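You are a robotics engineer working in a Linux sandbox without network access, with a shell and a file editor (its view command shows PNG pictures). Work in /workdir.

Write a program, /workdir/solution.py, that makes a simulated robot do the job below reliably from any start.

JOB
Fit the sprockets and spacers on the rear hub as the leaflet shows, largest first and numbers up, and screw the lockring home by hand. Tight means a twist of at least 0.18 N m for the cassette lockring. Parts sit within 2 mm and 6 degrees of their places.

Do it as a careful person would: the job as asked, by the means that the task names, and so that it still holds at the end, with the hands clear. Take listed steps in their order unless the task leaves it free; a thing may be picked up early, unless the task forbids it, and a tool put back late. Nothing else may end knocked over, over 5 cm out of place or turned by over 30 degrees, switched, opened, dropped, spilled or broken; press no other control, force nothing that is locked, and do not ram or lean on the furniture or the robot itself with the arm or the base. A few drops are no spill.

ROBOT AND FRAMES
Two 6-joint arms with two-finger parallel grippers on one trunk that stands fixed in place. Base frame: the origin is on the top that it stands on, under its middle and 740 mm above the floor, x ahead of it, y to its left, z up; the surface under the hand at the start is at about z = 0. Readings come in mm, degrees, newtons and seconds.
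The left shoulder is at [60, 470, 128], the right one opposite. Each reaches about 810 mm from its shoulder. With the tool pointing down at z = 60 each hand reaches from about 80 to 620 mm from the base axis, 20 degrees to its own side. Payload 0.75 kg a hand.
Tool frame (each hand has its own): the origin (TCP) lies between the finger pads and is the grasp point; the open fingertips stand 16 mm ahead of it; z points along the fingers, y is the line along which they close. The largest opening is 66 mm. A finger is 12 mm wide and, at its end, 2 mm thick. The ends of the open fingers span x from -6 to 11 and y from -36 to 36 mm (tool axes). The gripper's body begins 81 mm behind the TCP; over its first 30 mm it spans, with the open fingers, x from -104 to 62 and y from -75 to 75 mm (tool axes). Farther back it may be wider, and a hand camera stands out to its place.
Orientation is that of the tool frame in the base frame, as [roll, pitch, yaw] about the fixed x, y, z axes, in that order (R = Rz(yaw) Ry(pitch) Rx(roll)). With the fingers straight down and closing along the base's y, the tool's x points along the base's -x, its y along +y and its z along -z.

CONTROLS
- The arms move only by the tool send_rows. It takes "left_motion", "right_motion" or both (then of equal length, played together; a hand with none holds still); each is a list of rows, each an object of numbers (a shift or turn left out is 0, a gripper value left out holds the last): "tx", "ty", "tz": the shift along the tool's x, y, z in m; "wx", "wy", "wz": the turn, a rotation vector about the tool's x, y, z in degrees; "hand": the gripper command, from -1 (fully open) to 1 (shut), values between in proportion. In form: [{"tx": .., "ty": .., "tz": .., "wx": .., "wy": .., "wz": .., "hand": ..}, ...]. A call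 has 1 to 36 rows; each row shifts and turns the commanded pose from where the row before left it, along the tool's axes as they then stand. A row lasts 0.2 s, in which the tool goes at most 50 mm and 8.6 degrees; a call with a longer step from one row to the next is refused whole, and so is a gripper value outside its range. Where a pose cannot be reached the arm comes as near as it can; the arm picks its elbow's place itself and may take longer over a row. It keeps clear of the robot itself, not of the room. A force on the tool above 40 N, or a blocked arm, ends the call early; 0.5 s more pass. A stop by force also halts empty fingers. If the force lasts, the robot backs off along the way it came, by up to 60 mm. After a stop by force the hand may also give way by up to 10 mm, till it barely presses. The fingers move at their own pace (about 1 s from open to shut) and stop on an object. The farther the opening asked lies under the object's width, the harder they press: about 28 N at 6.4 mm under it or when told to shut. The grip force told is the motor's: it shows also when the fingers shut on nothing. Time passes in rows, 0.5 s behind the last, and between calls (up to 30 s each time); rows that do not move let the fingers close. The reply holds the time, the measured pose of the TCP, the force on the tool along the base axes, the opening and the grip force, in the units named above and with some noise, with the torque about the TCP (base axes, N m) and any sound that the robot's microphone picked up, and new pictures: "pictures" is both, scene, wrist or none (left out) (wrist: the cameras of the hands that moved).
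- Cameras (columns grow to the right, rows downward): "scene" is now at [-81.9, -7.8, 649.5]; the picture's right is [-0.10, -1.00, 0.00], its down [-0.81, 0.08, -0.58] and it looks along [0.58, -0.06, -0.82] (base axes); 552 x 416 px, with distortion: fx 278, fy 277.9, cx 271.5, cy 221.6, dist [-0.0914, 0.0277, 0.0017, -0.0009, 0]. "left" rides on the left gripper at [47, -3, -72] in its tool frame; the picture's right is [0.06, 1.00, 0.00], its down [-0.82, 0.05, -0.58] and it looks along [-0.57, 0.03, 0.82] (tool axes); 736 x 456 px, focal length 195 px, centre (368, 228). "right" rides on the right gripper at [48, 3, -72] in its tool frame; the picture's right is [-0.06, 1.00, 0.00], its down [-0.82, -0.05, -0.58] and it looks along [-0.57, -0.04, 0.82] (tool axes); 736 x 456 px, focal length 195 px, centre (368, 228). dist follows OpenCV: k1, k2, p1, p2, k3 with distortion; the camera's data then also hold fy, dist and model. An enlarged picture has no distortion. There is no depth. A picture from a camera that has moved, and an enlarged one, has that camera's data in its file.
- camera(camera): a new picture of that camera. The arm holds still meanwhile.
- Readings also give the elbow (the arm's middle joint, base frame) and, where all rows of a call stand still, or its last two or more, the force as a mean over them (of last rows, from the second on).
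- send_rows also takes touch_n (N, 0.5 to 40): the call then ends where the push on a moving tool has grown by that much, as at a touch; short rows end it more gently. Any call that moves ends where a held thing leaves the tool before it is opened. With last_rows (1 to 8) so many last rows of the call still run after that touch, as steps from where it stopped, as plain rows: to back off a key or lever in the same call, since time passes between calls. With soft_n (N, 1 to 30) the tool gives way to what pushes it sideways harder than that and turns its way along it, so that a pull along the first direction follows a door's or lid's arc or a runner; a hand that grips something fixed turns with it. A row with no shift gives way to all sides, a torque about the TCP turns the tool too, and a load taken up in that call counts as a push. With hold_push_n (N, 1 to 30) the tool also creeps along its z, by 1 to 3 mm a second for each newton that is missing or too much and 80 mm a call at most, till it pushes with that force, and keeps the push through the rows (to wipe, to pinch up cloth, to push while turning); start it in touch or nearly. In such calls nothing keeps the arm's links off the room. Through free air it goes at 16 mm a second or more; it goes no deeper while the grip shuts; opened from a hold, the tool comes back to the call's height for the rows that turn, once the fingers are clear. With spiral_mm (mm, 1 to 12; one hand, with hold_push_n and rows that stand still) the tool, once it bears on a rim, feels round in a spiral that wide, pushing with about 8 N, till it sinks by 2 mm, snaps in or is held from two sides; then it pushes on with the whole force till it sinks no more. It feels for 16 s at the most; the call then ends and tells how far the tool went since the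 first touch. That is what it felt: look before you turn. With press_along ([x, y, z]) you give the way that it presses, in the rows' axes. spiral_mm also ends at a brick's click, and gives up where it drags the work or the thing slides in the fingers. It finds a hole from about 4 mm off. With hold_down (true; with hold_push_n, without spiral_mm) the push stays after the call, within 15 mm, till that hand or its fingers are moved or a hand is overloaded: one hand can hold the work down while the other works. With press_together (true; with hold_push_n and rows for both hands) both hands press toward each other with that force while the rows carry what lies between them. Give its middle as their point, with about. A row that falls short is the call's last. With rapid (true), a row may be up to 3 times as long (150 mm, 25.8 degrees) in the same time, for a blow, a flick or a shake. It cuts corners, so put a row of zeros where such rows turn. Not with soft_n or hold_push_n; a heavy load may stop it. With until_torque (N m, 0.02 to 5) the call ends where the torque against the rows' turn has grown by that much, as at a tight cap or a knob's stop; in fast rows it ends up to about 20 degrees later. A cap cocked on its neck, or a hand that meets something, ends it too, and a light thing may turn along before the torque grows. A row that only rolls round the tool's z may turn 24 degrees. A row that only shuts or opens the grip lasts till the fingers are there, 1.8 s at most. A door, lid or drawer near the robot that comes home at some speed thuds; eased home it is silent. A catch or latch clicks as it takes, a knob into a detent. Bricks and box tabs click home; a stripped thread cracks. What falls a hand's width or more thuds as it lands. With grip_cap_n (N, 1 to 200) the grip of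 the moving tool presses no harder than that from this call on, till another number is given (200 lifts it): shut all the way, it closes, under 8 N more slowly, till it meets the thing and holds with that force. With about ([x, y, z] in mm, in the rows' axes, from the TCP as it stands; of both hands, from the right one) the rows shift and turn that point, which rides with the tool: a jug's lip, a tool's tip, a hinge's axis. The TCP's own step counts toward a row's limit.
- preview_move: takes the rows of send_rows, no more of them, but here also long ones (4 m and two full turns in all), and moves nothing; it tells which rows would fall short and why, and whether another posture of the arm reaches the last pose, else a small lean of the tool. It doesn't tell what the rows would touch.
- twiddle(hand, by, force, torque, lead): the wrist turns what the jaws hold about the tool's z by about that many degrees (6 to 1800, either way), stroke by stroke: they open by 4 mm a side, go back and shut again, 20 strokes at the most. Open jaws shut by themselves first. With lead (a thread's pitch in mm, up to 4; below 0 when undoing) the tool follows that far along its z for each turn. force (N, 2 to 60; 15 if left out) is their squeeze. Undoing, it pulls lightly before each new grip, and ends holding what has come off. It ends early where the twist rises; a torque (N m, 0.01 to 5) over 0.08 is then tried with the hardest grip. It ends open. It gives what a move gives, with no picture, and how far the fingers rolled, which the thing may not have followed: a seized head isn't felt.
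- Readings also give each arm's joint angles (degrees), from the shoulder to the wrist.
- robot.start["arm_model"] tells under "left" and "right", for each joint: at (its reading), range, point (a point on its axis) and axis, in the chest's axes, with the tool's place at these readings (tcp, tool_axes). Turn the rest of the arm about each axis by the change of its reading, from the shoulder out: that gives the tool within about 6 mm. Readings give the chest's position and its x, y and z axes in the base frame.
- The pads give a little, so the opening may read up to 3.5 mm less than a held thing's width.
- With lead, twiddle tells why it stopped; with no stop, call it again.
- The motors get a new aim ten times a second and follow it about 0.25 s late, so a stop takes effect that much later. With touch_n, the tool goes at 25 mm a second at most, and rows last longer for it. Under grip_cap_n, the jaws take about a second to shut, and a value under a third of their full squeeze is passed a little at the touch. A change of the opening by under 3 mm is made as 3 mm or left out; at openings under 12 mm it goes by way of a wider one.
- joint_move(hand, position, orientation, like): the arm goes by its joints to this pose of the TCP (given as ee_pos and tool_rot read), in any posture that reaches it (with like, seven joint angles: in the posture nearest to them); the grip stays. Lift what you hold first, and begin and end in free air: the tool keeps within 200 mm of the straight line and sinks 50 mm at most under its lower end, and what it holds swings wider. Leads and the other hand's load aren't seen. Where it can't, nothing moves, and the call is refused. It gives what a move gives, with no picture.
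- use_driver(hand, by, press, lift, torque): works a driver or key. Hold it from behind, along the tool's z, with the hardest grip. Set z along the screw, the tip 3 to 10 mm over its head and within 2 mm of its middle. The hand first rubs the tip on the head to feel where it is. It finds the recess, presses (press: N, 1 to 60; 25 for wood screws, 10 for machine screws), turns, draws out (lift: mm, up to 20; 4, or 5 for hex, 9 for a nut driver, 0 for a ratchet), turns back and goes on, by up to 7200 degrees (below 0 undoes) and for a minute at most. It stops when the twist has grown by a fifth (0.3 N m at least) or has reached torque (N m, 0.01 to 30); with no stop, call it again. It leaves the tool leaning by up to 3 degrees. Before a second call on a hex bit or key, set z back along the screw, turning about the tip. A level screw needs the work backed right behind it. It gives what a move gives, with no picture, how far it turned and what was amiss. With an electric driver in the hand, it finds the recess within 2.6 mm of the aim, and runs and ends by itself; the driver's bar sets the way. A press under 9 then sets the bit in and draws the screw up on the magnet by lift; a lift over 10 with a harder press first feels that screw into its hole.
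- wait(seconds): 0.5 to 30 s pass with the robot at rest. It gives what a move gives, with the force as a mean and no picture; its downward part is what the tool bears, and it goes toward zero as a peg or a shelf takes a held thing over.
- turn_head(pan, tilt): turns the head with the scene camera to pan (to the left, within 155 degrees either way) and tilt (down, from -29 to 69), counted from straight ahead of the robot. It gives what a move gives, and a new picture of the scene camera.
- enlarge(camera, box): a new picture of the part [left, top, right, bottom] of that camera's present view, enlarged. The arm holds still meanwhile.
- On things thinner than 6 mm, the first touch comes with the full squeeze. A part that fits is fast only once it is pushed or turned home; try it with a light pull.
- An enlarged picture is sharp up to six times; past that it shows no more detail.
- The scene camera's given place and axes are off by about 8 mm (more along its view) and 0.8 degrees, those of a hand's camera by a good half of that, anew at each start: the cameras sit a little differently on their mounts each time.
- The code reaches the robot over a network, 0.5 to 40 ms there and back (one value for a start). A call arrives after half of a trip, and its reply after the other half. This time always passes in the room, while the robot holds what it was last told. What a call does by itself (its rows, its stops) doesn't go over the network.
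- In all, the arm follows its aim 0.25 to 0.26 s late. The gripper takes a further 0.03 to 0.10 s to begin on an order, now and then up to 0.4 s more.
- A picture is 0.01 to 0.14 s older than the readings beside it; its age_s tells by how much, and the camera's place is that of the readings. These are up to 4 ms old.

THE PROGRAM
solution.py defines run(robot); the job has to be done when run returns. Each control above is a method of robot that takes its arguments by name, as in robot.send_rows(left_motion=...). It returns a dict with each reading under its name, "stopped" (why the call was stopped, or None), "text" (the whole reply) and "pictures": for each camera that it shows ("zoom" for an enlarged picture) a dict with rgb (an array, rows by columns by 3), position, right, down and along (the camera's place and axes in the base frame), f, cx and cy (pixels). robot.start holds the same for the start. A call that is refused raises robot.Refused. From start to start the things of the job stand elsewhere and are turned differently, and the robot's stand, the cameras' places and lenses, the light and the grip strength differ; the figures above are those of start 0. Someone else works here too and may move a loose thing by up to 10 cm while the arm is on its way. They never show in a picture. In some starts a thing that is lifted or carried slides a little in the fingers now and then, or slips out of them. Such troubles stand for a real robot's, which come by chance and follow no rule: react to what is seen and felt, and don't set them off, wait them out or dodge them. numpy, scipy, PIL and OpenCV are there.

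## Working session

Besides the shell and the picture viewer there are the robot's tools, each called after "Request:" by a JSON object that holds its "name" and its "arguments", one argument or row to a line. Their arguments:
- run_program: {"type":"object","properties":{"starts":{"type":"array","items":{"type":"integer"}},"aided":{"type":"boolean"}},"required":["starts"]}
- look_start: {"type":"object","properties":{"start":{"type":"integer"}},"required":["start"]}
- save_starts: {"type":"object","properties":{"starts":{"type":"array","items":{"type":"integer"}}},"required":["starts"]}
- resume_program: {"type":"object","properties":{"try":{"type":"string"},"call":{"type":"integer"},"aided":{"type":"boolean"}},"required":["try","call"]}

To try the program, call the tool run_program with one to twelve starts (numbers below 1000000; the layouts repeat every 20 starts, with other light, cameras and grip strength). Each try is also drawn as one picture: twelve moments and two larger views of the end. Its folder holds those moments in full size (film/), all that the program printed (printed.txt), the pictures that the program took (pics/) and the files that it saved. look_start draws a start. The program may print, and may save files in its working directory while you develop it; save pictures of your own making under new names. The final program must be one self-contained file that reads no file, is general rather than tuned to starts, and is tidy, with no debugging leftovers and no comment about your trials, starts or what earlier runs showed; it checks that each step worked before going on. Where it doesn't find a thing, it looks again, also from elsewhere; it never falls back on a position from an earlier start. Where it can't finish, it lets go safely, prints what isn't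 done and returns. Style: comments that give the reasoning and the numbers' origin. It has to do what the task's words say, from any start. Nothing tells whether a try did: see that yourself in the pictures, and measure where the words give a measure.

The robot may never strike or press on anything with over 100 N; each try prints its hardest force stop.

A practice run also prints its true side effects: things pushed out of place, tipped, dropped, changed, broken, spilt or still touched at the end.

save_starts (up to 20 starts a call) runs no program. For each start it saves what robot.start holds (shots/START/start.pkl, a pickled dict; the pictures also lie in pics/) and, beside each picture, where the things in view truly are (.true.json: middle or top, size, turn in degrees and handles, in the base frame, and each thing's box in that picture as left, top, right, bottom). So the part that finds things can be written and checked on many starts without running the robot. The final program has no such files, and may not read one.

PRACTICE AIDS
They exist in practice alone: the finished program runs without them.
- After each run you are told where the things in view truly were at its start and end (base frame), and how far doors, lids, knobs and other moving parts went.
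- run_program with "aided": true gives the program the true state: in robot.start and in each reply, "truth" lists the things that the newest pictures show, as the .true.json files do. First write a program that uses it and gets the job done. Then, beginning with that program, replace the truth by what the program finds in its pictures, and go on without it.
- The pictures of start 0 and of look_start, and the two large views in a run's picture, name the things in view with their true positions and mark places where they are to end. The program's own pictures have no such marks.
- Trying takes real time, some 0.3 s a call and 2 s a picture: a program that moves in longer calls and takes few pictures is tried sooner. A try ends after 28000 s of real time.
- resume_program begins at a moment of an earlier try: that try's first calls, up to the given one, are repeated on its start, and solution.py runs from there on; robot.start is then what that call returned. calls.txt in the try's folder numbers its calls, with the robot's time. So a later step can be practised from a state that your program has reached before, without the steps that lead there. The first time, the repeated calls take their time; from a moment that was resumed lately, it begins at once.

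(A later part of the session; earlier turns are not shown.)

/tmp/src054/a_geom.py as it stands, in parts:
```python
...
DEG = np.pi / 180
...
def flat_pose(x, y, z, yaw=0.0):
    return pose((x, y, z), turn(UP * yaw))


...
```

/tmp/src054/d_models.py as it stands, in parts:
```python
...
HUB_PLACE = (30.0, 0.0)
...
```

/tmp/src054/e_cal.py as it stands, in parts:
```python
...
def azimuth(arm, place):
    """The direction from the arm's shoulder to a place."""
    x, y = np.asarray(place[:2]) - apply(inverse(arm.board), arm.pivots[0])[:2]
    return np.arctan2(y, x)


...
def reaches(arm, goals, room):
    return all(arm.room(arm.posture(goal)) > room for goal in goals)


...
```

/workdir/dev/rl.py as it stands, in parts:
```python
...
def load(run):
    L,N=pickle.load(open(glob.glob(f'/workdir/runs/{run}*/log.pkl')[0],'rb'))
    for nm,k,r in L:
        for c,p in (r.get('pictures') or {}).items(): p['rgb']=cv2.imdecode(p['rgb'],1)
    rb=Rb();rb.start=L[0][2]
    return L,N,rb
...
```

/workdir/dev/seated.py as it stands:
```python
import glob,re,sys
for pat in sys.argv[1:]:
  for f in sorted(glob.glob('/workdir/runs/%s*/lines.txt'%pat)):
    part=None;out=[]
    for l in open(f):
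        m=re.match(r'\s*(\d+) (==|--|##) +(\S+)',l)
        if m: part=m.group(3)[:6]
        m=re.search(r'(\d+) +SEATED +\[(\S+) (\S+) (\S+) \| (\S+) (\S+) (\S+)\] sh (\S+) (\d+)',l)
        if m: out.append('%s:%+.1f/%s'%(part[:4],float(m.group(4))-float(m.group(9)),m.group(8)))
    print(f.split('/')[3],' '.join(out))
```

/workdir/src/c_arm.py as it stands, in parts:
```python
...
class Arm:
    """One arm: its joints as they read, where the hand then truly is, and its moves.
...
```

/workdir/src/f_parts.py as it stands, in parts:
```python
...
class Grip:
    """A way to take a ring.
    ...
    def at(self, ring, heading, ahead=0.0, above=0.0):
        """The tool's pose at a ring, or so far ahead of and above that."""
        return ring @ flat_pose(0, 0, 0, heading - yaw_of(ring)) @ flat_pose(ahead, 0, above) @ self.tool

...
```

```bash
cd /workdir && for s in 60 61 67 70 72 74 77 78 79; do echo "#### $s"; grep -E "TROUBLE|free:|pressed home|stray|cocked" runs/056_start$s/lines.txt | cut -c1-150; done; python3 dev/seated.py 056
```

```text
#### 60
322 TROUBLE the fingers do not get level with the lockring
450 TROUBLE the fingers do not get level with the lockring
538 TROUBLE the fingers have missed the lockring
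539   free: the left arm cannot reach that far
603 TROUBLE the left arm was stopped: stopped in row 3 (left hand): the held thing left the tool; the commanded pose is now the measured one
604   free: the left arm cannot reach that far
612 TROUBLE the fingers have missed the lockring
649 TROUBLE the fingers have missed the lockring
650   free: the left arm cannot reach that far
#### 61
 43 TROUBLE the sprocket cluster sits badly in the fingers
 56 TROUBLE the fingers are not holding the sprocket cluster
306 TROUBLE the left arm was stopped: stopped in row 4 (left hand): the held thing left the tool; the commanded pose is now the measured one
#### 67
#### 70
262 TROUBLE the collared sprocket does not go on
298 TROUBLE the collared sprocket does not go on
#### 72
#### 74
281 TROUBLE the collared sprocket does not go on
#### 77
#### 78
203 TROUBLE the left arm was stopped: stopped in row 7 (left hand): the held thing left the tool; the commanded pose is now the measured one
390 TROUBLE the left arm was stopped: stopped in row 3 (left hand): the held thing left the tool; the commanded pose is now the measured one
#### 79
207   pressed home [ 31.94   2.48 147.46] [ 5.4 -8.1  4.5]
324 TROUBLE the collared sprocket does not go on
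374   stray grip left [-6.33 0.00 23.74 | 0.0 162.0 180.0] heading 345 merit -0.9 True
056_start60 spro:+0.8/0.85 firs:-0.1/1.00 17-t:+0.1/0.61 seco:-0.6/1.00 15-t:-0.2/0.66 thir:-0.8/1.00 13-t:-0.4/0.64 coll:-0.9/0.65 lock:+3.4/0.75 lock:+1.1/0.82 lock:+1.2/0.85 lock:+1.1/0.78 lock:+1.1/0.78 lock:+1.2/0.81
056_start61 spro:+1.0/0.80 firs:-0.1/0.99 17-t:+0.3/0.57 seco:-0.3/0.96 15-t:-0.1/0.61 thir:-0.2/0.96 13-t:-0.0/0.68 coll:-0.5/0.64 lock:+4.4/0.81
056_start66 spro:+0.6/0.79 firs:-0.6/0.96 17-t:+5.7/0.99 17-t:+6.0/0.99 17-t:+5.9/0.99 17-t:+5.9/1.00 17-t:+6.1/0.99 17-t:+6.1/0.98 17-t:+5.7/0.99 17-t:+6.0/0.98 17-t:+5.8/0.99 17-t:+5.9/0.95 17-t:+5.2/0.97 17-t:+5.8/0.96 17-t:+5.9/0.99
056_start67 spro:-0.4/0.96 firs:-0.4/0.93 17-t:+0.6/0.48 seco:-0.7/1.00 15-t:+0.1/0.52 thir:-0.9/0.99 13-t:-0.3/0.50 coll:-0.2/0.67
056_start70 spro:-0.2/0.83 firs:-0.5/1.00 17-t:+0.2/0.60 seco:-0.5/1.00 15-t:+0.0/0.63 thir:-1.4/1.00 13-t:-0.3/0.69 coll:-0.2/0.63
056_start72 spro:+0.9/0.79 firs:-0.2/1.00 17-t:+0.3/0.56 seco:-0.2/0.97 15-t:-0.2/0.65 thir:-0.2/0.94 13-t:-0.3/0.68 coll:-0.7/0.67
056_start74 spro:+0.7/0.79 firs:-0.6/0.94 17-t:+0.3/0.56 seco:-0.5/1.00 15-t:-0.2/0.65 thir:-0.8/0.97 13-t:-0.4/0.74 coll:-0.8/0.68
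056_start77 spro:-0.2/0.81 firs:-0.8/0.99 17-t:+0.1/0.59 seco:-1.0/1.00 15-t:-0.6/0.68 thir:-1.0/0.99 13-t:-0.5/0.68 coll:-0.8/0.74
056_start78 spro:+0.2/0.82 firs:-0.7/0.92 17-t:+0.2/0.50 seco:-0.7/1.00 15-t:-0.2/0.50 thir:-0.8/0.99 13-t:-0.4/0.70 coll:-0.6/0.61 lock:-0.1/0.80
056_start79 spro:+0.4/0.85 firs:-0.6/1.00 17-t:+0.6/0.42 seco:-0.7/1.00 15-t:+0.4/0.53 thir:+2.6/0.46 thir:-0.8/1.00 13-t:+0.3/0.67 coll:-0.2/0.49
```

```bash
cd /workdir && grep -v station runs/056_start60/lines.txt | sed -n '/== *lockring/,$p' | cut -c1-150 | grep -v " hub  " | awk 'NR<=40 || NR>=150' | head -190
```

```text
257 ==  lockring TRUE (-82 0 37 y0 t0)
262  located  [-81.92 0.78 29.54 | 0.1 0.1 0.1] sh 0.81
269  held     [-82.32 0.23 29.45 | -0.1 -0.3 0.1] sh 0.84 moved [-0.39 -0.55 -0.55 -0.13 -0.28 -0.  ] 38.0
269    grip: depth -0.8 tilt 0.3 38.0
272  held     [-83.43 1.50 172.13 | 0.4 -0.4 -0.1] sh 0.85 moved [ 0.17  0.02  0.3   0.32 -0.24  0.  ] 38.0
275  held     [29.98 2.26 154.47 | -0.0 0.1 56.7] sh 0.82 moved [-0.03 -0.08  0.06 -0.31  0.26  0.  ] 38.0
283    not settled [-0.3  -0.12  0.92] [ 3.6 -3.9  3.4]
284   down  [-0.54 -1.21 -1.04 | -0.4 -0.3 0.1] [  8.4 -12.9   7.3]
285   turned  -160 [ 3.5 -7.3 -0.7] [0.09, 0.07, 0.03] 38.0
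288 --  lockring TRUE (31 1 158 y255 t0)
289  ring     [30.24 0.36 151.64 | -0.3 -0.1 0.0] sh 0.81
295   grip  [ 30.67   0.84 160.44]
297   turned  -160 [-3.5  3.3 -4.2] [-0.09, -0.07, 0.02] 37.6
300 --  lockring TRUE (31 1 157 y95 t0)
301  ring     [30.51 0.34 151.22 | -0.3 -0.3 0.0] sh 0.88
308   grip  [ 30.25   0.64 160.25]
310   turned  -160 [-2.3  3.3 -0.4] [-0.18, -0.13, 0.07] 38.0
313 --  lockring TRUE (31 1 157 y-64 t0)
314  ring     [30.39 0.29 150.80 | -0.1 -0.1 0.0] sh 0.81
322    not settled [ 0.56 -0.39  6.61] [-2.8  4.4 -3.1]
322   grip  [ 30.94  -0.1  166.9 ]
322 TROUBLE the fingers do not get level with the lockring
323 --  lockring TRUE (31 1 157 y-64 t0)
325  SEATED   [29.97 0.45 150.37 | -0.1 0.2 0.0] sh 0.75 147
328   grip  [ 29.62  -0.11 158.7 ]
330   turned  -159 [  7.4 -10.8   1.5] [0.29, 0.18, 0.07] 37.6
333 --  lockring TRUE (31 1 157 y136 t0)
334  ring     [30.09 -0.01 150.52 | -0.0 0.2 -0.0] sh 0.75
335   grip  [ 30.5    0.56 160.89]
337   turned  -160 [ 5.6 -9.1 10.5] [0.28, 0.07, 0.06] 37.6
340 --  lockring TRUE (30 1 156 y-23 t0)
341  ring     [30.46 0.33 149.74 | -0.3 -0.2 0.0] sh 0.79
341   grip  [ 29.84  -0.19 159.41]
343   turned  -160 [  8.8 -12.9   6.1] [0.3, 0.15, 0.05] 38.0
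346 --  lockring TRUE (30 1 156 y179 t0)
347  ring     [30.04 0.07 149.35 | -0.3 -0.1 0.0] sh 0.77
349   grip  [ 29.43  -0.15 159.62]
351   turned  -160 [  6.3 -10.   11.2] [0.3, 0.15, 0.05] 38.0
354 --  lockring TRUE (30 1 155 y19 t0)
355  ring     [30.19 -0.08 148.65 | -0.2 -0.1 -0.0] sh 0.81
510   pull   7 [-2.8  3.5 -3.6] [ 30.8    1.08 166.06]
511   pull   9 [ 2.4 -5.   2.8] [ 30.97   1.16 165.37]
513   passed -44 None [ 4.8 -4.5  3.1] [ 30.73  -0.14 166.42]
514   tight  -48 [-0.07, -0.1, 0.02] [-4.5  6.5 -2.1] 0.0
515   tight  -52 [-0.05, -0.02, -0.03] [-2.7  3.7 -1.2] 0.0
516   tight  -56 [-0.05, -0.05, 0.01] [-4.2  6.5 -2.5] 0.0
517   tight  -60 [-0.07, -0.04, -0.02] [-3.5  4.6 -2.7] 0.0
518   tight  -64 [-0.21, -0.07, -0.02] [-5.7  7.3 -4.4] 0.0
519   tight  -68 [0.16, 0.16, 0.03] [ 3.8 -4.4  3.6] 0.0
520   tight  -72 [-0.22, -0.04, 0.0] [-2.6  4.4 -3.1] 0.0
521   tight  -76 [-0.19, -0.04, 0.01] [ 0.   0.7 -2.8] 0.0
522   tight  -80 [-0.18, -0.06, 0.0] [-4.   5.4 -4.4] 0.0
523   tight  -84 [0.18, 0.07, 0.01] [ 5.8 -8.9  3.4] 0.0
524   tight  -88 [-0.05, -0.06, 0.02] [-0.6  0.7  0.1] 0.0
525   tight  -92 [0.11, 0.09, -0.03] [  7.8 -11.3   2.6] 0.0
525   turned  -92 [  7.8 -11.3   2.6] [0.11, 0.09, -0.03] 0.0
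528 --  lockring TRUE (30 1 155 y254 t0)
529  ring     [30.49 0.42 148.53 | 1.3 0.7 0.0] sh 0.70
537    not settled [-0.35  0.28 -0.44] [ 7.8 -5.1  1.6]
537   grip  [ 30.13   0.71 157.6 ]
538 TROUBLE the fingers have missed the lockring
539   free: the left arm cannot reach that far
540 --  lockring TRUE (30 1 155 y257 t0)
542  SEATED   [29.13 0.21 148.21 | -0.3 0.2 0.0] sh 0.85 147
545   grip  [ 28.37  -0.1  157.33]
547   stop    -84 [  6.9 -10.5   9.1] [0.23, 0.09, -0.15] 37.6
549   pull   3 [-6.3 11.   0.2] [ 28.7    0.22 160.91]
550   pull   5 [-7.7 12.1 -1.8] [ 28.73   0.18 160.97]
551   pull   7 [-6.6 11.6 -3.7] [ 28.63   0.19 161.07]
552   pull   9 [-7.3 10.4 -5.4] [ 28.7    0.14 161.11]
553   passed -82 stopped in row 4 (left hand): the held thing left the tool; the commanded pose is now the measured one [ 6.  -9.4  3.9] [ 30.6    0.5
554   tight  -86 [-0.15, -0.08, 0.0] [-7.7 10.6 -5.7] 0.0
555   tight  -90 [-0.18, -0.23, 0.0] [-4.6  8.3 -3.9] 0.0
556   tight  -94 [-0.18, -0.13, 0.02] [-5.5  7.7 -4.2] 0.0
557   tight  -97 [-0.07, -0.02, -0.03] [ 0.  -0.7  0.2] 0.0
558   tight  -101 [0.11, 0.07, 0.02] [ 4.  -6.5  2.1] 0.0
559   tight  -106 [0.1, -0.02, 0.05] [ 1.5 -2.   0.8] 0.0
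560   tight  -110 [0.14, 0.19, -0.02] [  8.7 -13.1   2.6] 0.0
561   tight  -114 [0.04, 0.08, 0.02] [ 7.4 -9.8  2.9] 0.0
562   tight  -118 [-0.09, -0.04, 0.05] [-2.   1.8 -2.8] 0.0
563   tight  -121 [0.18, 0.13, 0.0] [  7.3 -10.    3.1] 0.0
564   tight  -125 [0.2, 0.13, 0.03] [  8.  -12.8   5. ] 0.0
565   tight  -129 [-0.06, -0.1, 0.02] [-7.1  9.3 -3.5] 0.0
565   turned  -129 [-7.1  9.3 -3.5] [-0.06, -0.1, 0.02] 0.0
568 --  lockring TRUE (30 1 155 y184 t0)
569  ring     [29.46 -0.27 148.63 | -0.3 -0.0 0.0] sh 0.82
570   grip  [ 29.53   0.55 157.33]
572   stop    -18 [  6.7 -11.9   8.9] [0.28, 0.12, -0.09] 37.6
574   pull   3 [-6.1 10.9 -1.6] [ 28.57   0.24 157.66]
575   pull   5 [-8.1 12.1 -1.6] [ 28.64   0.17 157.68]
576   pull   7 [-8.4 12.9 -4.3] [ 28.67   0.16 157.86]
577   pull   9 [  9.9 -14.3   5. ] [ 28.5   -0.2  161.44]
578   passed -16 stopped in row 4 (left hand): the held thing left the tool; the commanded pose is now the measured one [-5.2  5.  -3.9] [ 28.28  -0.3
579   tight  -19 [0.02, 0.02, 0.01] [-2.5  5.  -1. ] 0.0
580   tight  -23 [0.11, 0.07, 0.01] [0.  1.5 1.7] 0.0
581   tight  -27 [0.05, 0.05, 0.0] [-1.6  2.3 -0.7] 0.0
582   tight  -31 [0.1, 0.11, 0.03] [ 6.6 -9.5  2.4] 0.0
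583   tight  -35 [-0.22, -0.07, -0.03] [-5.3  7.7 -4.1] 0.0
584   tight  -39 [-0.1, -0.13, 0.0] [-4.6  7.8 -5.2] 0.0
585   tight  -43 [0.11, 0.08, 0.0] [-1.3  0.6  1. ] 0.0
586   tight  -47 [-0.05, -0.06, 0.02] [-5.6  7.5 -2.7] 0.0
587   tight  -51 [0.15, 0.06, 0.0] [ 4.2 -6.9  3.4] 0.0
588   tight  -55 [-0.03, 0.03, -0.03] [ 2.5 -4.   0.5] 0.0
589   tight  -59 [0.2, 0.06, 0.0] [ 4.8 -7.7  3.9] 0.0
590   tight  -63 [-0.04, -0.09, 0.03] [-0.5  1.  -1.5] 0.0
590   turned  -63 [-0.5  1.  -1.5] [-0.04, -0.09, 0.03] 0.0
593 --  lockring TRUE (29 1 155 y179 t0)
594  ring     [29.32 -0.30 148.41 | -0.4 -0.2 0.0] sh 0.81
597   grip  [ 29.71  -0.7  158.85]
599   stop    -4 [  7.3 -10.7   8.6] [0.27, 0.12, -0.13] 38.0
601   pull   3 [-7.1 12.9 -0.5] [ 29.16  -0.01 156.88]
602   pull   5 [-4.9  8.5 -7. ] [ 29.05  -0.04 157.01]
603 TROUBLE the left arm was stopped: stopped in row 3 (left hand): the held thing left the tool; the commanded pose is now the measured one
604   free: the left arm cannot reach that far
605 --  lockring TRUE (30 1 155 y174 t0)
607  SEATED   [29.24 -0.01 148.09 | -0.5 0.2 -0.0] sh 0.78 147
611   grip  [ 29.92   0.27 156.26]
612 TROUBLE the fingers have missed the lockring
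614 --  lockring TRUE (30 1 155 y175 t0)
616  SEATED   [28.89 0.23 148.08 | -0.4 0.2 -0.0] sh 0.78 147
622   grip  [ 28.25   0.07 157.28]
624   stop    -2 [  7.6 -10.9   8. ] [0.19, 0.13, -0.24] 38.0
626   pull   3 [-8.7 12.  -0.2] [ 28.38  -0.14 157.7 ]
627   pull   5 [-6.9 10.5 -1.3] [ 28.43  -0.19 157.75]
628   pull   7 [ 0.2 -0.5 -1.6] [ 28.39  -0.34 157.99]
629   pull   9 [-1.5  3.6 -7.5] [ 28.43  -0.18 158.6 ]
630   passed 2 stopped in row 3 (left hand): the held thing left the tool; the commanded pose is now the measured one [ 4.6 -8.2  3.5] [ 28.61  -1.01 
631   tight  -2 [-0.17, -0.12, 0.01] [-5.8  9.3 -4.3] 0.0
632   tight  -6 [0.03, 0.04, 0.02] [-3.1  4.5 -1.2] 0.0
633   tight  -10 [-0.15, -0.11, 0.0] [-7.8  9.6 -4. ] 0.0
634   tight  -14 [-0.04, 0.07, -0.03] [ 1.9 -3.2 -0.3] 0.0
635   tight  -18 [-0.18, -0.11, -0.01] [-2.9  4.8 -3.1] 0.0
636   tight  -22 [-0.18, -0.09, 0.0] [-6.3  9.8 -4.6] 0.0
637   tight  -26 [0.23, 0.08, 0.05] [ 4.8 -8.4  3.7] 0.0
638   tight  -30 [-0.12, -0.17, 0.04] [-3.1  6.1 -2.6] 0.0
639   tight  -34 [0.09, 0.0, 0.01] [-0.6  0.9 -0.3] 0.0
640   tight  -38 [0.17, 0.12, -0.01] [ 3.6 -4.3  3. ] 0.0
641   tight  -42 [-0.16, -0.11, 0.05] [-2.6  3.1 -1.4] 0.0
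642   tight  -46 [-0.16, -0.06, 0.03] [-2.5  3.7 -1.6] 0.0
642   turned  -46 [-2.5  3.7 -1.6] [-0.16, -0.06, 0.03] 0.0
645 --  lockring TRUE (30 1 155 y175 t0)
646  ring     [29.65 -0.27 148.16 | -0.4 -0.1 0.0] sh 0.80
648   grip  [ 29.81  -0.11 158.95]
649 TROUBLE the fingers have missed the lockring
650   free: the left arm cannot reach that far
651 --  lockring TRUE (30 1 155 y175 t0)
653  SEATED   [28.98 0.25 148.20 | -0.4 0.4 -0.0] sh 0.81 147
655   grip  [ 28.5    0.3  156.32]
657   stop    -2 [  6.8 -10.2   9.4] [0.22, 0.15, -0.22] 38.0
659   pull   3 [-5.   7.7  0.4] [ 28.27   0.09 155.69]
660   pull   5 [-6.1 10.4 -0.1] [ 28.29   0.02 155.89]
661   pull   7 [-8.  11.3 -9.2] [ 28.13   0.13 156.02]
662   passed 2 stopped in row 4 (left hand): the torque grew by the amount asked; the commanded pose is now the measured one [  8.  -10.3   9.5] [ 28.
663   tight  1 [-0.16, -0.12, 0.21] [-3.6  2.5  0.2] 38.0
664   tight  -3 [0.15, 0.17, 0.23] [ 5.8 -9.9  8.6] 38.0
665   tight  -7 [-0.15, -0.2, 0.25] [-3.8  3.4 -0.7] 38.0
666   tight  -11 [0.17, 0.19, 0.29] [ 5.8 -9.7  8.7] 38.0
667   tight  -15 [0.32, 0.2, 0.31] [ 5.2 -9.7  8.1] 38.0
668   tight  -19 [0.07, 0.09, 0.21] [ 1.  -2.8  3.9] 37.6
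669   tight  -23 [0.33, 0.12, 0.28] [ 3.3 -6.2  9. ] 37.6
670   tight  -28 [0.44, 0.13, 0.13] [ 3.5 -6.5  9.2] 37.0
671   tight  -31 [0.07, -0.04, 0.27] [-5.8  7.   0.6] 37.0
672   tight  -36 [0.06, 0.01, 0.11] [-4.8  5.5  1.6] 36.0
672   turned  -36 [-4.8  5.5  1.6] [0.06, 0.01, 0.11] 36.0
675 --  lockring TRUE (31 -1 154 y164 t0)
676  ring     [30.95 -1.74 148.35 | -0.2 -0.2 -0.0] sh 0.81
679   grip  [ 31.05  -1.46 157.96]
681   stop    -8 [  7.4 -10.2   9.3] [0.25, 0.18, -0.27] 38.0
683   pull   3 [-7.4 12.1 -6.2] [ 30.62  -1.43 159.29]
684   pull   5 [-7.6 12.8 -7. ] [ 30.58  -1.38 159.33]
685   pull   7 [ -7.7  11.7 -10.3] [ 30.47  -1.51 159.46]
686   passed -2 stopped in row 4 (left hand): the torque grew by the amount asked; the commanded pose is now the measured one [  7.1 -10.7   8.2] [ 30
687   tight  -3 [0.09, 0.06, 0.24] [ 2.6 -5.6  3.2] 37.6
688   tight  -8 [0.27, 0.21, 0.14] [ 5.8 -9.   9.2] 37.6
689   tight  -11 [-0.31, -0.04, 0.26] [-4.7  6.9 -4.8] 37.6
690   tight  -14 [-0.4, -0.07, 0.29] [-9.1 11.2 -8.5] 38.0
691   tight  -19 [0.22, 0.15, 0.31] [ 2.7 -9.   8.6] 37.6
692   tight  -23 [-0.24, -0.07, 0.31] [-10.9  15.   -6.7] 37.6
692   turned  -23 [-10.9  15.   -6.7] [-0.24, -0.07, 0.31] 37.6
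695 --  lockring TRUE (31 0 154 y162 t0)
696  ring     [30.39 -1.54 148.23 | -0.2 -0.1 0.0] sh 0.75
700   grip  [ 30.52  -1.44 157.34]
702   stop    -2 [ 4.1 -5.7  1.8] [0.17, 0.1, -0.15] 38.0
704   pull   3 [-2.9  5.2  0.3] [ 29.55  -1.86 157.46]
705   pull   5 [-8.5 13.1 -8.7] [ 29.57  -2.02 157.76]
706   passed 2 stopped in row 4 (left hand): the torque grew by the amount asked; the commanded pose is now the measured one [  7.  -11.3   8.6] [ 30.
707   tight  0 [-0.21, -0.17, 0.23] [-6.5  8.8 -5.4] 37.6
708   tight  -4 [-0.31, -0.27, 0.25] [-5.9 10.3 -6.3] 37.6
709   tight  -8 [-0.09, -0.08, 0.15] [ 0.4 -0.9  0.7] 38.0
710   tight  -12 [0.11, 0.16, 0.19] [ 6.2 -9.6  7.7] 38.0
```

```bash
cd /workdir && grep -v station runs/056_start60/lines.txt | sed -n '/== *lockring/,$p' | cut -c1-150 | grep -v " hub  " | awk 'NR>40 && NR<150' | grep -v "tight.* 0.0$"; tail -12 runs/056_start60/lines.txt | cut -c1-150; python3 - <<'E'
exec(open('/workdir/dev/rl.py').read())
L,N,rb=load('056_start60')
for a in (538,612,649):
    for i in range(a-2,a+1):
        n,k,r=L[i]; print(i,n,r.get('left_ee_pos'),r.get('left_tool_rot'),r.get('left_opening'),r.get('left_joint angles'),r.get('stopped'))
E
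```

```text
356   grip  [ 30.32   0.61 158.22]
358   turned  -160 [ 0.  -0.5  3.6] [-0.04, -0.08, 0.06] 37.6
361 --  lockring TRUE (30 1 155 y219 t0)
362  ring     [30.42 -0.02 148.54 | -0.1 -0.2 0.0] sh 0.84
364   grip  [ 30.3   -0.7  159.31]
366   stop    -32 [ 5.6 -8.8  3.3] [0.19, 0.06, 0.01] 0.0
368   pull   3 [-8.  10.9 -4.9] [ 33.13  -0.   167.5 ]
369   pull   5 [-6.4  9.3 -4.1] [ 32.     1.36 171.22]
370   pull   7 [-7.4 11.1 -5. ] [ 33.31  -0.1  171.48]
371   pull   9 [-6.9 10.7 -3.6] [ 33.03   0.04 176.36]
373   passed -76 None [-7.   9.9 -4. ] [ 33.49   0.16 177.87]
385   turned  -124 [ 6.  -8.7  0.8] [0.11, 0.08, 0.03] 0.0
388 --  lockring TRUE (31 1 155 y195 t0)
389  ring     [30.92 -1.92 148.96 | -0.5 0.3 0.0] sh 0.82
391   grip  [ 31.16  -1.09 158.68]
393   stop    -12 [  4.5 -10.6   3.6] [0.17, 0.05, 0.0] 0.0
395   pull   3 [-6.7 10.1 -3.2] [ 31.36  -1.6  171.01]
396   pull   5 [-6.9 10.3 -4.7] [ 31.16  -1.79 174.39]
397   pull   7 [-1.5  0.9 -1. ] [ 30.86  -1.56 174.6 ]
398   pull   9 [-3.6  5.5 -0.9] [ 31.05  -1.54 176.8 ]
400   passed -57 None [ 2.3 -3.8  2.7] [ 31.84  -2.06 169.82]
412   turned  -104 [ 6.3 -8.9  1.4] [0.07, 0.08, 0.02] 0.0
415 --  lockring TRUE (30 1 155 y190 t0)
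416  ring     [30.73 -1.11 149.10 | -0.4 0.2 0.0] sh 0.84
421   grip  [ 29.86  -1.41 158.67]
423   stop    -13 [  6.9 -10.6   8.9] [0.27, 0.09, -0.18] 37.6
425   pull   3 [-8.  12.3 -0.4] [ 29.41  -0.03 158.44]
426   pull   5 [-6.8 10.7 -3. ] [ 29.41  -0.12 158.44]
427   pull   7 [-7.4 11.6 -3.4] [ 29.37  -0.17 158.58]
428   pull   9 [-8.6 11.9 -4.7] [ 29.43  -0.28 158.75]
429   passed -11 stopped in row 5 (left hand): the torque grew by the amount asked; the commanded pose is now the measured one [  7.1 -11.    7.5] [ 2
430   tight  -13 [-0.28, -0.22, 0.21] [-7.6 10.5 -2.2] 37.6
431   tight  -18 [0.22, 0.09, 0.21] [  6.2 -11.9   9.3] 37.6
432   tight  -21 [-0.18, -0.19, 0.29] [-6.8  9.4 -1.4] 37.6
433   tight  -25 [-0.2, -0.21, 0.27] [-6.6  9.  -1.2] 37.6
434   tight  -29 [0.18, 0.11, 0.2] [  7.1 -10.7   7.9] 37.6
435   tight  -34 [0.2, 0.04, 0.16] [ 4.7 -7.6  5. ] 37.6
436   tight  -37 [-0.21, -0.18, 0.22] [-7.8 10.1 -1.3] 37.6
437   tight  -41 [-0.2, -0.21, 0.29] [-9.3 12.4 -3.3] 38.0
438   tight  -44 [0.16, 0.17, 0.32] [  4.9 -10.7   8.3] 38.0
438   turned  -44 [  4.9 -10.7   8.3] [0.16, 0.17, 0.32] 38.0
441 --  lockring TRUE (30 1 154 y163 t0)
442  ring     [30.33 -0.22 148.48 | -0.3 -0.2 -0.0] sh 0.83
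450    not settled [-0.15  0.3  -6.83] [  7.2 -10.4   1.5]
450   grip  [ 30.18   0.08 151.15]
450 TROUBLE the fingers do not get level with the lockring
451 --  lockring TRUE (30 1 154 y163 t0)
453  SEATED   [29.86 0.06 148.06 | -0.2 0.2 0.0] sh 0.82 147
457   grip  [ 29.02  -0.16 156.98]
459   stop    -2 [  8.2 -11.4   8.4] [0.15, 0.11, -0.22] 37.6
461   pull   3 [-7.  10.7 -6.8] [ 29.72   0.05 155.88]
462   pull   5 [-7.8 12.5 -9.2] [ 29.67   0.03 156.05]
463   passed 3 stopped in row 4 (left hand): the torque grew by the amount asked; the commanded pose is now the measured one [  7.5 -11.1   7.8] [ 30.
464   tight  1 [-0.03, 0.14, 0.26] [ 2.8 -5.6  1.5] 37.6
465   tight  -3 [0.18, 0.03, 0.2] [  6.5 -10.    7.8] 37.6
466   tight  -7 [0.26, 0.08, 0.17] [  7.8 -11.2   8.1] 37.6
467   tight  -10 [0.3, 0.14, 0.19] [  6.7 -10.5   9.5] 38.0
468   tight  -14 [-0.25, -0.19, 0.23] [-7.6  9.5 -8.1] 38.0
469   tight  -18 [0.25, 0.14, 0.32] [  5.3 -10.1   9.1] 38.0
470   tight  -22 [-0.22, -0.02, 0.25] [-7.1  8.5 -3. ] 37.6
471   tight  -26 [0.42, 0.13, 0.36] [ 2.5 -6.2  9.5] 37.6
472   tight  -31 [-0.1, -0.06, 0.23] [-12.8  17.1  -6.4] 37.0
473   tight  -34 [0.26, 0.19, 0.27] [-1.7  0.   5.5] 36.6
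473   turned  -34 [-1.7  0.   5.5] [0.26, 0.19, 0.27] 36.6
476 --  lockring TRUE (31 0 154 y162 t0)
477  ring     [30.61 -1.22 148.41 | -0.2 -0.1 -0.0] sh 0.83
484   grip  [ 29.76  -0.72 159.07]
486   stop    -2 [  7.6 -11.3   8.9] [0.2, 0.14, -0.13] 37.6
488   pull   3 [-8.4 10.3 -7.3] [ 29.9   -1.16 156.73]
489   passed 2 stopped in row 4 (left hand): the torque grew by the amount asked; the commanded pose is now the measured one [-6.9 10.8 -8.1] [ 30.05 
490   tight  1 [0.13, 0.2, 0.16] [ 5.4 -9.6  8.4] 37.6
491   tight  -3 [-0.28, -0.22, 0.21] [-5.9  8.2 -6. ] 37.6
492   tight  -8 [-0.32, -0.17, 0.1] [-6.8 10.9 -9.5] 37.6
493   tight  -11 [-0.27, -0.22, 0.24] [-8.5 10.  -8.3] 38.0
494   tight  -15 [0.25, 0.2, 0.31] [  5.7 -10.1   8.1] 38.0
495   tight  -18 [0.18, 0.08, 0.32] [ 2.9 -7.1  6. ] 38.0
496   tight  -23 [0.0, -0.01, 0.25] [-1.   0.8  2.9] 37.6
497   tight  -27 [0.01, 0.03, 0.33] [-5.8  5.6 -1.2] 37.6
497   turned  -27 [-5.8  5.6 -1.2] [0.01, 0.03, 0.33] 37.6
500 --  lockring TRUE (31 0 154 y161 t0)
501  ring     [30.85 -0.94 148.46 | -0.1 -0.3 0.0] sh 0.79
504   grip  [ 30.82  -1.37 157.82]
506   stop    -1 [ 2.9 -4.5  1.7] [0.06, 0.01, -0.01] 20.5
508   pull   3 [-7.7 10.9 -4.3] [ 31.24   0.15 161.  ]
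509   pull   5 [ 5.7 -7.9  1.5] [ 31.25   0.49 161.91]
708   tight  -4 [-0.31, -0.27, 0.25] [-5.9 10.3 -6.3] 37.6
709   tight  -8 [-0.09, -0.08, 0.15] [ 0.4 -0.9  0.7] 38.0
710   tight  -12 [0.11, 0.16, 0.19] [ 6.2 -9.6  7.7] 38.0
711   tight  -15 [0.22, 0.19, 0.28] [  5.2 -10.4   8.2] 38.0
712   tight  -19 [0.19, 0.15, 0.32] [ 3.  -6.1  9. ] 38.0
713   tight  -23 [0.33, 0.08, 0.34] [ 3.6 -7.2  8.7] 37.3
714   tight  -27 [0.21, 0.0, 0.36] [-2.2  1.1  4.1] 37.6
714   turned  -27 [-2.2  1.1  4.1] [0.21, 0.0, 0.36] 37.6
717 --  lockring TRUE (31 0 154 y161 t0)
718  hub      [31.40 -1.48 152.99 | -0.0 0.0 -0.1] sh 0.56
718  ring     [30.87 -1.73 148.58 | -0.2 -0.5 0.0] sh 0.84
721 DONE
536 send_rows [369.2, 11.8, 171.5] [-177.7, 1.1, -160.2] 8.2 [56.2, 44.5, 0.0, 31.8, -0.5, 101.2, 75.8] None
537 send_rows [367.6, 11.3, 172.2] [-177.9, 1.0, -160.3] 8.6 [56.3, 44.7, 0.0, 31.3, -0.4, 101.7, 75.9] None
538 send_rows [366.0, 9.5, 174.0] [-177.5, 0.8, -160.3] 0.0 [56.5, 44.5, 0.0, 31.3, -0.1, 101.5, 76.1] None
610 send_rows [366.6, 10.2, 177.0] [-176.9, 1.2, -160.5] 53.5 [56.4, 43.7, 0.0, 32.4, -0.4, 100.7, 75.8] None
611 send_rows [367.2, 11.0, 171.0] [-177.3, 1.4, -160.0] 53.5 [56.4, 43.4, 0.0, 34.0, -0.6, 99.7, 76.2] None
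612 send_rows [362.4, 9.8, 169.0] [-177.7, 1.0, -160.5] 45.5 [56.8, 43.3, 0.0, 34.6, -0.4, 99.7, 76.2] None
647 send_rows [366.6, 10.1, 168.5] [-177.8, 1.1, -160.1] 54.1 [56.5, 44.2, 0.0, 33.1, -0.5, 100.4, 76.2] None
648 send_rows [367.2, 10.7, 173.7] [-177.1, 1.0, -160.6] 54.1 [56.3, 43.5, 0.0, 33.3, -0.2, 100.2, 75.6] None
649 send_rows [367.5, 9.6, 177.6] [-176.5, 1.2, -160.6] 0.0 [56.3, 43.4, 0.0, 32.7, -0.2, 100.2, 75.7] None
```

```bash
cd /workdir && cat > /tmp/t.py <<'E'
exec(open('/workdir/dev/rl.py').read())
L,N,rb=load('056_start66')
for b in ((340,70),(340,20),(290,70),(240,70),(240,20)):
  for side in ('left','right'):
    arm=Arm(rb,side); arm.board=flat_pose(*b,0); s='%s %-5s'%(b,side)
    for z in (140,153):
      for lean in (10,22,34):
        grip=Grip((-4,0,2),50,lean); level=flat_pose(*HUB_PLACE,z)
        ok=[h for h in range(-90,91,15) if reaches(arm,[grip.at(level,azimuth(arm,HUB_PLACE)+h*DEG,0,a) for a in (-8,25)],0)]
        s+='  z%d l%d: %s'%(z,lean,(ok[0],ok[-1],len(ok)) if ok else None)
    print(s)
E
python3 /tmp/t.py; grep -h "pressed home" -B1 -A4 runs/05[4-6]*/lines.txt runs/046*/lines.txt | grep -E "pressed|^ *[0-9]+ --|anyhow|SEATED" | cut -c1-140 | head -90
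```

```text
(340, 70) left   z140 l10: (-90, 90, 12)  z140 l22: (-90, 90, 12)  z140 l34: (-90, 90, 12)  z153 l10: (-90, 90, 12)  z153 l22: (-90, 90, 12)  z153 l34: (-90, 90, 12)
(340, 70) right  z140 l10: None  z140 l22: (-30, 30, 4)  z140 l34: (-45, 45, 6)  z153 l10: None  z153 l22: (-15, 15, 2)  z153 l34: (-45, 45, 6)
(340, 20) left   z140 l10: (-75, 75, 10)  z140 l22: (-75, 75, 10)  z140 l34: (-90, 90, 12)  z153 l10: (-75, 75, 10)  z153 l22: (-75, 75, 10)  z153 l34: (-75, 75, 10)
(340, 20) right  z140 l10: (-30, 30, 4)  z140 l22: (-60, 60, 8)  z140 l34: (-75, 75, 10)  z153 l10: None  z153 l22: (-60, 60, 8)  z153 l34: (-60, 60, 8)
(290, 70) left   z140 l10: (-90, 90, 12)  z140 l22: (-90, 90, 12)  z140 l34: (-90, 90, 12)  z153 l10: (-90, 90, 12)  z153 l22: (-90, 90, 12)  z153 l34: (-90, 90, 12)
(290, 70) right  z140 l10: None  z140 l22: (-45, 45, 6)  z140 l34: (-60, 60, 8)  z153 l10: None  z153 l22: (-45, 45, 6)  z153 l34: (-60, 60, 8)
(240, 70) left   z140 l10: (-90, 90, 12)  z140 l22: (-90, 90, 12)  z140 l34: (-90, 90, 12)  z153 l10: (-90, 90, 12)  z153 l22: (-90, 90, 12)  z153 l34: (-90, 90, 12)
(240, 70) right  z140 l10: (-30, 30, 4)  z140 l22: (-60, 60, 8)  z140 l34: (-75, 75, 10)  z153 l10: None  z153 l22: (-60, 60, 8)  z153 l34: (-60, 60, 8)
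(240, 20) left   z140 l10: (-90, 90, 12)  z140 l22: (-90, 90, 12)  z140 l34: (-90, 90, 12)  z153 l10: (-90, 90, 12)  z153 l22: (-90, 90, 12)  z153 l34: (-90, 90, 12)
(240, 20) right  z140 l10: (-90, 90, 12)  z140 l22: (-90, 90, 12)  z140 l34: (-90, 90, 12)  z153 l10: (-90, 90, 12)  z153 l22: (-90, 90, 12)  z153 l34: (-90, 90, 12)
 61  anyhow   [29.97 -0.64 151.95 | 7.5 -10.0 -2.4] sh 0.86 False TRUE (29 -1 157 y-2 t13)
 64   pressed home [ 31.28   1.39 166.08] [ 6.5 -9.6  7.6]
 65 --  sprocket cluster TRUE (31 -2 157 y-4 t15)
 69  SEATED   [30.86 -0.03 151.17 | -0.4 -0.1 0.2] sh 0.19 122
 69  anyhow   [31.27 -0.94 151.75 | 13.5 5.8 -3.6] sh 0.82 False TRUE (31 -2 157 y-4 t15)
148  anyhow   [29.67 -1.16 147.72 | 27.6 -1.8 5.1] sh 0.73 False TRUE (-80 225 50 y0 t0) (-80 157 50 y0 t0) (29 -2 149 y-12 t27)
152   pressed home [ 28.71   0.37 146.01] [ 4.1 -6.6  2.2]
153 --  first spacer TRUE (-80 225 50 y0 t0) (-80 157 50 y0 t0) (30 -3 149 y-12 t33)
156  SEATED   [30.79 2.66 154.13 | 0.1 0.3 -0.0] sh 0.14 134
156  anyhow   [29.96 -2.17 147.38 | 33.4 1.0 0.4] sh 0.61 False TRUE (-80 225 50 y0 t0) (-80 157 50 y0 t0) (30 -3 149 y-12 t33)
474  anyhow   [30.59 2.23 148.06 | -14.0 -17.7 -0.2] sh 0.72 False TRUE (30 2 150 y-16 t22) (142 79 17 y102 t128) (31 1 135 y35 t0)
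482   pressed home [ 32.48   2.15 145.81] [  9.2 -11.3   3.8]
483 --  third spacer TRUE (30 2 150 y-15 t22) (142 79 17 y102 t128) (31 1 135 y35 t0)
487  SEATED   [29.41 2.85 149.10 | -0.4 -0.2 -0.0] sh 0.38 144
487  anyhow   [30.38 2.26 147.94 | -13.4 -18.4 0.9] sh 0.74 False TRUE (30 2 150 y-15 t22) (142 79 17 y102 t128) (31 1 135 y35 t0)
 66  anyhow   [28.99 0.54 151.88 | -3.3 -13.7 3.5] sh 0.78 False TRUE (27 1 157 y3 t14)
 71   pressed home [ 30.82   2.66 156.47] [ 0.2 -1.1 -0.9]
 72 --  sprocket cluster TRUE (30 0 128 y-1 t0)
 76  SEATED   [30.22 -0.03 122.29 | -0.1 0.3 -1.0] sh 0.82 122
104  SEATED   [30.56 0.12 147.20 | 3.8 -5.0 0.0] sh 0.88 134
109   pressed home [ 28.59   2.32 141.26] [ 2.6 -4.6 -0.3]
110 --  first spacer TRUE (-80 225 50 y0 t0) (-80 157 50 y0 t0) (30 0 135 y-19 t0)
114  SEATED   [30.43 -0.18 133.40 | 0.1 0.0 -0.0] sh 1.00 134
144  anyhow   [33.16 0.44 153.22 | -1.0 7.4 -3.4] sh 0.95 False TRUE (32 1 153 y-3 t8)
155   pressed home [ 30.78  -3.84 155.38] [ -4.9 -11.3   6. ]
156 --  17-tooth sprocket TRUE (31 -2 152 y-8 t21)
160  SEATED   [30.57 0.59 151.99 | 0.1 -1.5 -1.0] sh 0.17 137
160  anyhow   [31.88 -1.52 151.68 | 19.6 8.0 -6.7] sh 0.84 False TRUE (31 -2 152 y-8 t21)
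356  anyhow   [31.28 -1.72 148.54 | 24.8 14.2 -1.3] sh 0.69 False TRUE (-80 225 50 y0 t0) (31 -2 150 y-32 t28) (30 0 135 y-16 t0)
361   pressed home [ 32.73   0.72 146.22] [ 3.8 -6.9  0.8]
362 --  second spacer TRUE (-80 225 50 y0 t0) (32 -2 150 y-32 t27) (30 0 135 y-16 t0)
366  SEATED   [31.45 -0.23 136.90 | -0.1 -0.1 0.0] sh 0.36 139
393  anyhow   [31.39 -0.42 155.59 | 14.4 13.0 0.1] sh 0.85 False TRUE (31 0 156 y-1 t20)
399   pressed home [ 29.78   0.42 158.95] [ -3.9 -10.9   4.7]
400 --  15-tooth sprocket TRUE (29 1 157 y1 t8)
403  SEATED   [30.60 0.70 147.62 | -0.4 0.0 0.4] sh 0.17 142
403  anyhow   [30.07 1.05 156.52 | 6.5 5.5 1.1] sh 0.90 False TRUE (29 1 157 y1 t8)
660  anyhow   [32.81 1.91 152.72 | -7.4 6.7 5.1] sh 0.76 False TRUE (32 3 154 y6 t10)
666   pressed home [ 33.73  -1.61 158.47] [-4.2 -8.3  2.3]
667 --  collared sprocket TRUE (30 2 155 y5 t1)
671  SEATED   [30.87 0.74 149.12 | -0.6 -0.1 1.6] sh 0.13 149
671  anyhow   [30.53 -0.09 141.40 | -13.4 -16.7 9.3] sh 0.25 False TRUE (30 2 155 y5 t1)
198  anyhow   [30.24 1.15 148.05 | -6.0 -10.8 -0.5] sh 0.67 False TRUE (30 1 150 y-21 t12) (30 1 140 y-21 t0) (30 1 135 y-21 t0)
207   pressed home [ 31.94   2.48 147.46] [ 5.4 -8.1  4.5]
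208 --  third spacer TRUE (30 1 145 y-22 t0) (30 1 140 y-20 t0) (30 1 135 y-21 t0)
212  SEATED   [30.09 0.81 143.17 | 0.1 0.1 0.0] sh 1.00 144
 93  anyhow   [28.16 1.00 148.86 | -10.7 -14.0 -1.4] sh 0.69 TRUE (-80 225 50 y0 t0) (-80 157 50 y0 t0) (29 2 150 y-20 t17)
 98   pressed home [ 28.57   1.41 142.42] [ 4.2 -9.7  1.3]
 99 --  first spacer TRUE (-80 225 50 y0 t0) (-80 157 50 y0 t0) (30 1 135 y-18 t0)
104  SEATED   [28.78 0.88 133.72 | 0.0 -0.3 -0.0] sh 0.96 134
 66  anyhow   [28.87 -0.65 152.90 | -3.0 -9.8 -5.5] sh 0.77 TRUE (28 0 158 y-6 t10)
 73   pressed home [ 30.76   0.11 165.45] [ 6.1 -8.9  4.4]
 74 --  sprocket cluster TRUE (30 -1 159 y-8 t2)
 78  SEATED   [30.18 -0.43 126.72 | -0.4 1.0 -0.2] sh 0.11 122
 78  anyhow   [29.56 -0.88 153.26 | 2.0 -1.3 -7.9] sh 0.79 TRUE (30 -1 159 y-8 t2)
225  anyhow   [29.51 0.97 150.85 | 8.1 5.3 0.6] sh 0.62 TRUE (30 1 151 y0 t10)
228   pressed home [ 26.98   0.09 149.97] [-2.3 -9.  -0.4]
229 --  13-tooth sprocket TRUE (30 1 148 y0 t0)
231  SEATED   [29.38 1.42 146.95 | 0.1 0.0 -0.2] sh 0.60 147
```

```bash
cd /workdir && sed -n '/== *collared/,/== *lockring/p' runs/056_start70/lines.txt | cut -c1-150 | grep -v " hub  " | head -110
```

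```text
234 ==  collared sprocket TRUE (-65 -210 51 y0 t0)
239  located  [-65.17 -210.16 47.76 | 0.0 0.0 -0.0] sh 0.81
244  held     [-65.71 -209.23 47.65 | -0.1 -0.0 0.3] sh 0.73 moved [-0.55  0.93 -0.35 -0.12 -0.03  0.39] 46.0
244    grip: depth 0.9 tilt 0.1 46.0
247  held     [-67.37 -213.79 177.93 | 0.0 -0.5 0.8] sh 0.63 moved [ 0.23  0.06  0.1   0.02 -0.62 -0.07] 46.0
249   attempt 
251  held     [27.95 1.00 166.63 | 4.2 -4.3 0.2] sh 0.68 moved [ 0.07 -0.03 -0.11 -0.28  1.61  0.23] 46.0
252   press  [-0.23 1.42 0.76 | 0.2 -8.0 0.5] [-2.8  0.  -4.   7. ] [-0.6  1.6  8.9]
253   press  [-0.12 1.52 0.74 | 0.3 -7.6 0.6] [ 0.03 -1.22 -4.    7.  ] [-4.1 -9.4  6.5]
254   press  [-0.13 1.46 0.77 | 0.2 -6.8 0.6] [ 0.83 -2.57 -4.    6.  ] [-2.7 -7.3  3.8]
255   press  [0.06 1.48 0.78 | 0.5 -5.3 0.7] [ 1.63 -3.   -4.    4.5 ] [-3.  -7.7  3.8]
256   press  [-0.25 1.32 0.65 | 0.3 -3.6 0.8] [ 2.43 -3.   -4.    3.  ] [ -4.  -10.    5.3]
257   press  [-0.17 1.29 0.53 | -0.1 -2.2 0.6] [ 3.28 -3.   -4.    1.5 ] [ -7.4 -13.2   6.8]
258   press  [0.19 1.14 0.09 | 0.1 -1.0 0.4] [-0.17  1.   -7.    0.  ] [-1.1 -1.7  6.7]
259   press  [1.12 1.52 -2.69 | 0.3 -1.1 0.3] [  0.19   1.   -11.     0.  ] [-3.1 -8.   8.2]
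260  held     [28.23 2.26 153.28 | -2.1 -3.0 -0.2] sh 0.61 moved [-0.93 -0.76  2.99 -2.98 -2.29 -0.42] 46.0
262 TROUBLE the collared sprocket does not go on
263  held     [28.51 0.17 163.17 | -3.9 -3.9 -0.0] sh 0.57 moved [-0.16 -0.07  0.02 -0.91 -0.69  0.02] 45.6
267  held     [-63.70 -211.08 77.96 | 0.0 -0.7 -0.1] sh 0.62 moved [-0.05  0.27 -0.28 -0.09 -0.59 -0.06] 45.6
269   press  [-3.02 -0.38 -2.41 | -0.2 -7.3 0.0] [-2.8  0.  -4.   7. ] [-0.9  0.8  5.5]
270   press  [2.10 0.21 -4.23 | -0.0 -7.0 -0.1] [ 2.82  0.   -4.    7.  ] [-1.4 -4.1  0.7]
271   press  [1.41 0.87 -4.80 | 0.3 -0.5 -0.3] [ 1.    0.21 -7.    0.  ] [ 0.2 -3.1  3.6]
271   put back [-65.00 -210.00 52.00 | 0.0 0.0 0.0] [1.41 0.87 -4.80 | 0.3 -0.5 -0.3]
274 --  collared sprocket TRUE (-65 -208 51 y0 t0)
277  located  [-64.85 -208.59 47.92 | 0.0 0.1 -0.6] sh 0.80
282  held     [-64.44 -208.62 47.64 | 0.0 0.1 -0.3] sh 0.69 moved [ 0.41 -0.02 -0.36  0.04  0.12  0.24] 46.0
282    grip: depth 1.2 tilt 0.3 46.0
285  held     [-65.50 -210.76 178.17 | -0.0 -0.6 -0.0] sh 0.63 moved [ 0.01 -0.02 -0.2  -0.44 -1.01 -0.15] 46.0
287   attempt 
289  held     [26.46 0.62 164.08 | 4.0 -4.5 0.3] sh 0.67 moved [-0.25  0.09  0.28 -0.33  1.59  0.29] 46.0
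290   press  [-1.45 2.63 0.95 | 0.2 -7.8 0.4] [-2.8  0.  -4.   7. ] [-0.9  1.4  9.6]
291   press  [-0.24 2.90 0.97 | 0.5 -7.5 0.7] [ 1.25 -2.68 -4.    7.  ] [-3.7 -7.3  4.2]
292   press  [0.59 2.42 1.02 | 0.5 -6.8 0.6] [ 2.09 -3.   -4.    6.  ] [-3.3 -6.7  3.3]
293   press  [1.78 2.79 0.93 | 0.5 -5.3 0.7] [ 2.89 -3.   -4.    4.5 ] [-3.6 -8.1  3.1]
294   press  [2.79 3.03 0.61 | 0.4 -1.0 0.2] [ 1.  1. -7.  0.] [ 0.3 -4.4  2.1]
295   press  [3.67 3.43 -2.65 | 0.4 -1.2 0.4] [  1.   1. -11.   0.] [-2.8 -7.1  6.1]
296  held     [30.09 5.75 153.19 | -6.1 0.5 0.3] sh 0.60 moved [-0.09 -0.55  2.85 -7.14  1.31 -0.11] 45.6
298 TROUBLE the collared sprocket does not go on
299  held     [30.57 6.72 169.60 | -6.9 0.2 -0.3] sh 0.60 moved [ 0.12  0.03  0.12 -0.26 -0.46 -0.24] 45.6
303  held     [-64.68 -208.36 74.48 | -1.2 0.1 0.0] sh 0.62 moved [-0.14  0.21 -0.3  -1.23  0.11  0.07] 45.6
305   press  [-3.06 0.07 -2.55 | 0.1 -7.4 0.2] [-2.8  0.  -4.   7. ] [-0.7  0.2  4.1]
306   press  [-1.31 0.53 -4.94 | 0.2 -0.7 0.2] [-1.    0.07 -7.    0.  ] [-0.1 -2.8  0.5]
306   put back [-65.00 -210.00 52.00 | 0.0 0.0 0.0] [-1.31 0.53 -4.94 | 0.2 -0.7 0.2]
309 --  collared sprocket TRUE (-65 -211 51 y1 t0)
312  located  [-65.45 -211.01 48.16 | 0.0 -0.0 0.3] sh 0.68
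317  held     [-65.29 -211.43 47.81 | -0.2 -0.0 0.5] sh 0.70 moved [ 0.16 -0.42 -0.19 -0.21 -0.02  0.27] 46.0
317    grip: depth 0.1 tilt 0.4 46.0
320  held     [-63.78 -214.80 177.13 | -0.2 -0.4 0.0] sh 0.64 moved [ 0.08  0.01  0.22 -0.05 -0.44 -0.05] 46.0
322   attempt 
324  held     [26.92 -1.24 160.89 | 4.1 -5.1 0.3] sh 0.63 moved [-0.28  0.04  0.03  0.06  0.76  0.09] 46.0
325   press  [-1.99 -0.00 0.10 | 0.1 -7.4 0.1] [-2.8  0.  -4.   7. ] [-0.2 -0.4  5.8]
326   press  [0.59 -0.09 -2.11 | 0.1 -7.0 0.1] [ 1.79  0.   -4.    7.  ] [-1.4 -6.6 -0.2]
327   press  [0.88 0.06 -3.91 | -0.2 -5.9 0.1] [ 2.59  0.   -4.    6.  ] [-3.2 -9.8 -0.8]
328   press  [0.61 0.35 -3.94 | -0.1 -0.3 -0.1] [ 0.88  0.06 -7.    0.  ] [-0.6 -1.6 -1.5]
329  held     [29.47 1.96 149.69 | -1.0 -0.1 0.0] sh 0.60 moved [-0.13  0.11  0.62 -1.    0.14  0.12] 46.0
329   on [0.56 0.52 -3.31 | -0.9 0.4 0.0]
331 --  collared sprocket TRUE (30 2 151 y0 t0)
333  SEATED   [29.36 1.88 148.79 | -0.4 -0.2 0.2] sh 0.63 149
333 ==  lockring TRUE (-82 0 37 y0 t0)
```

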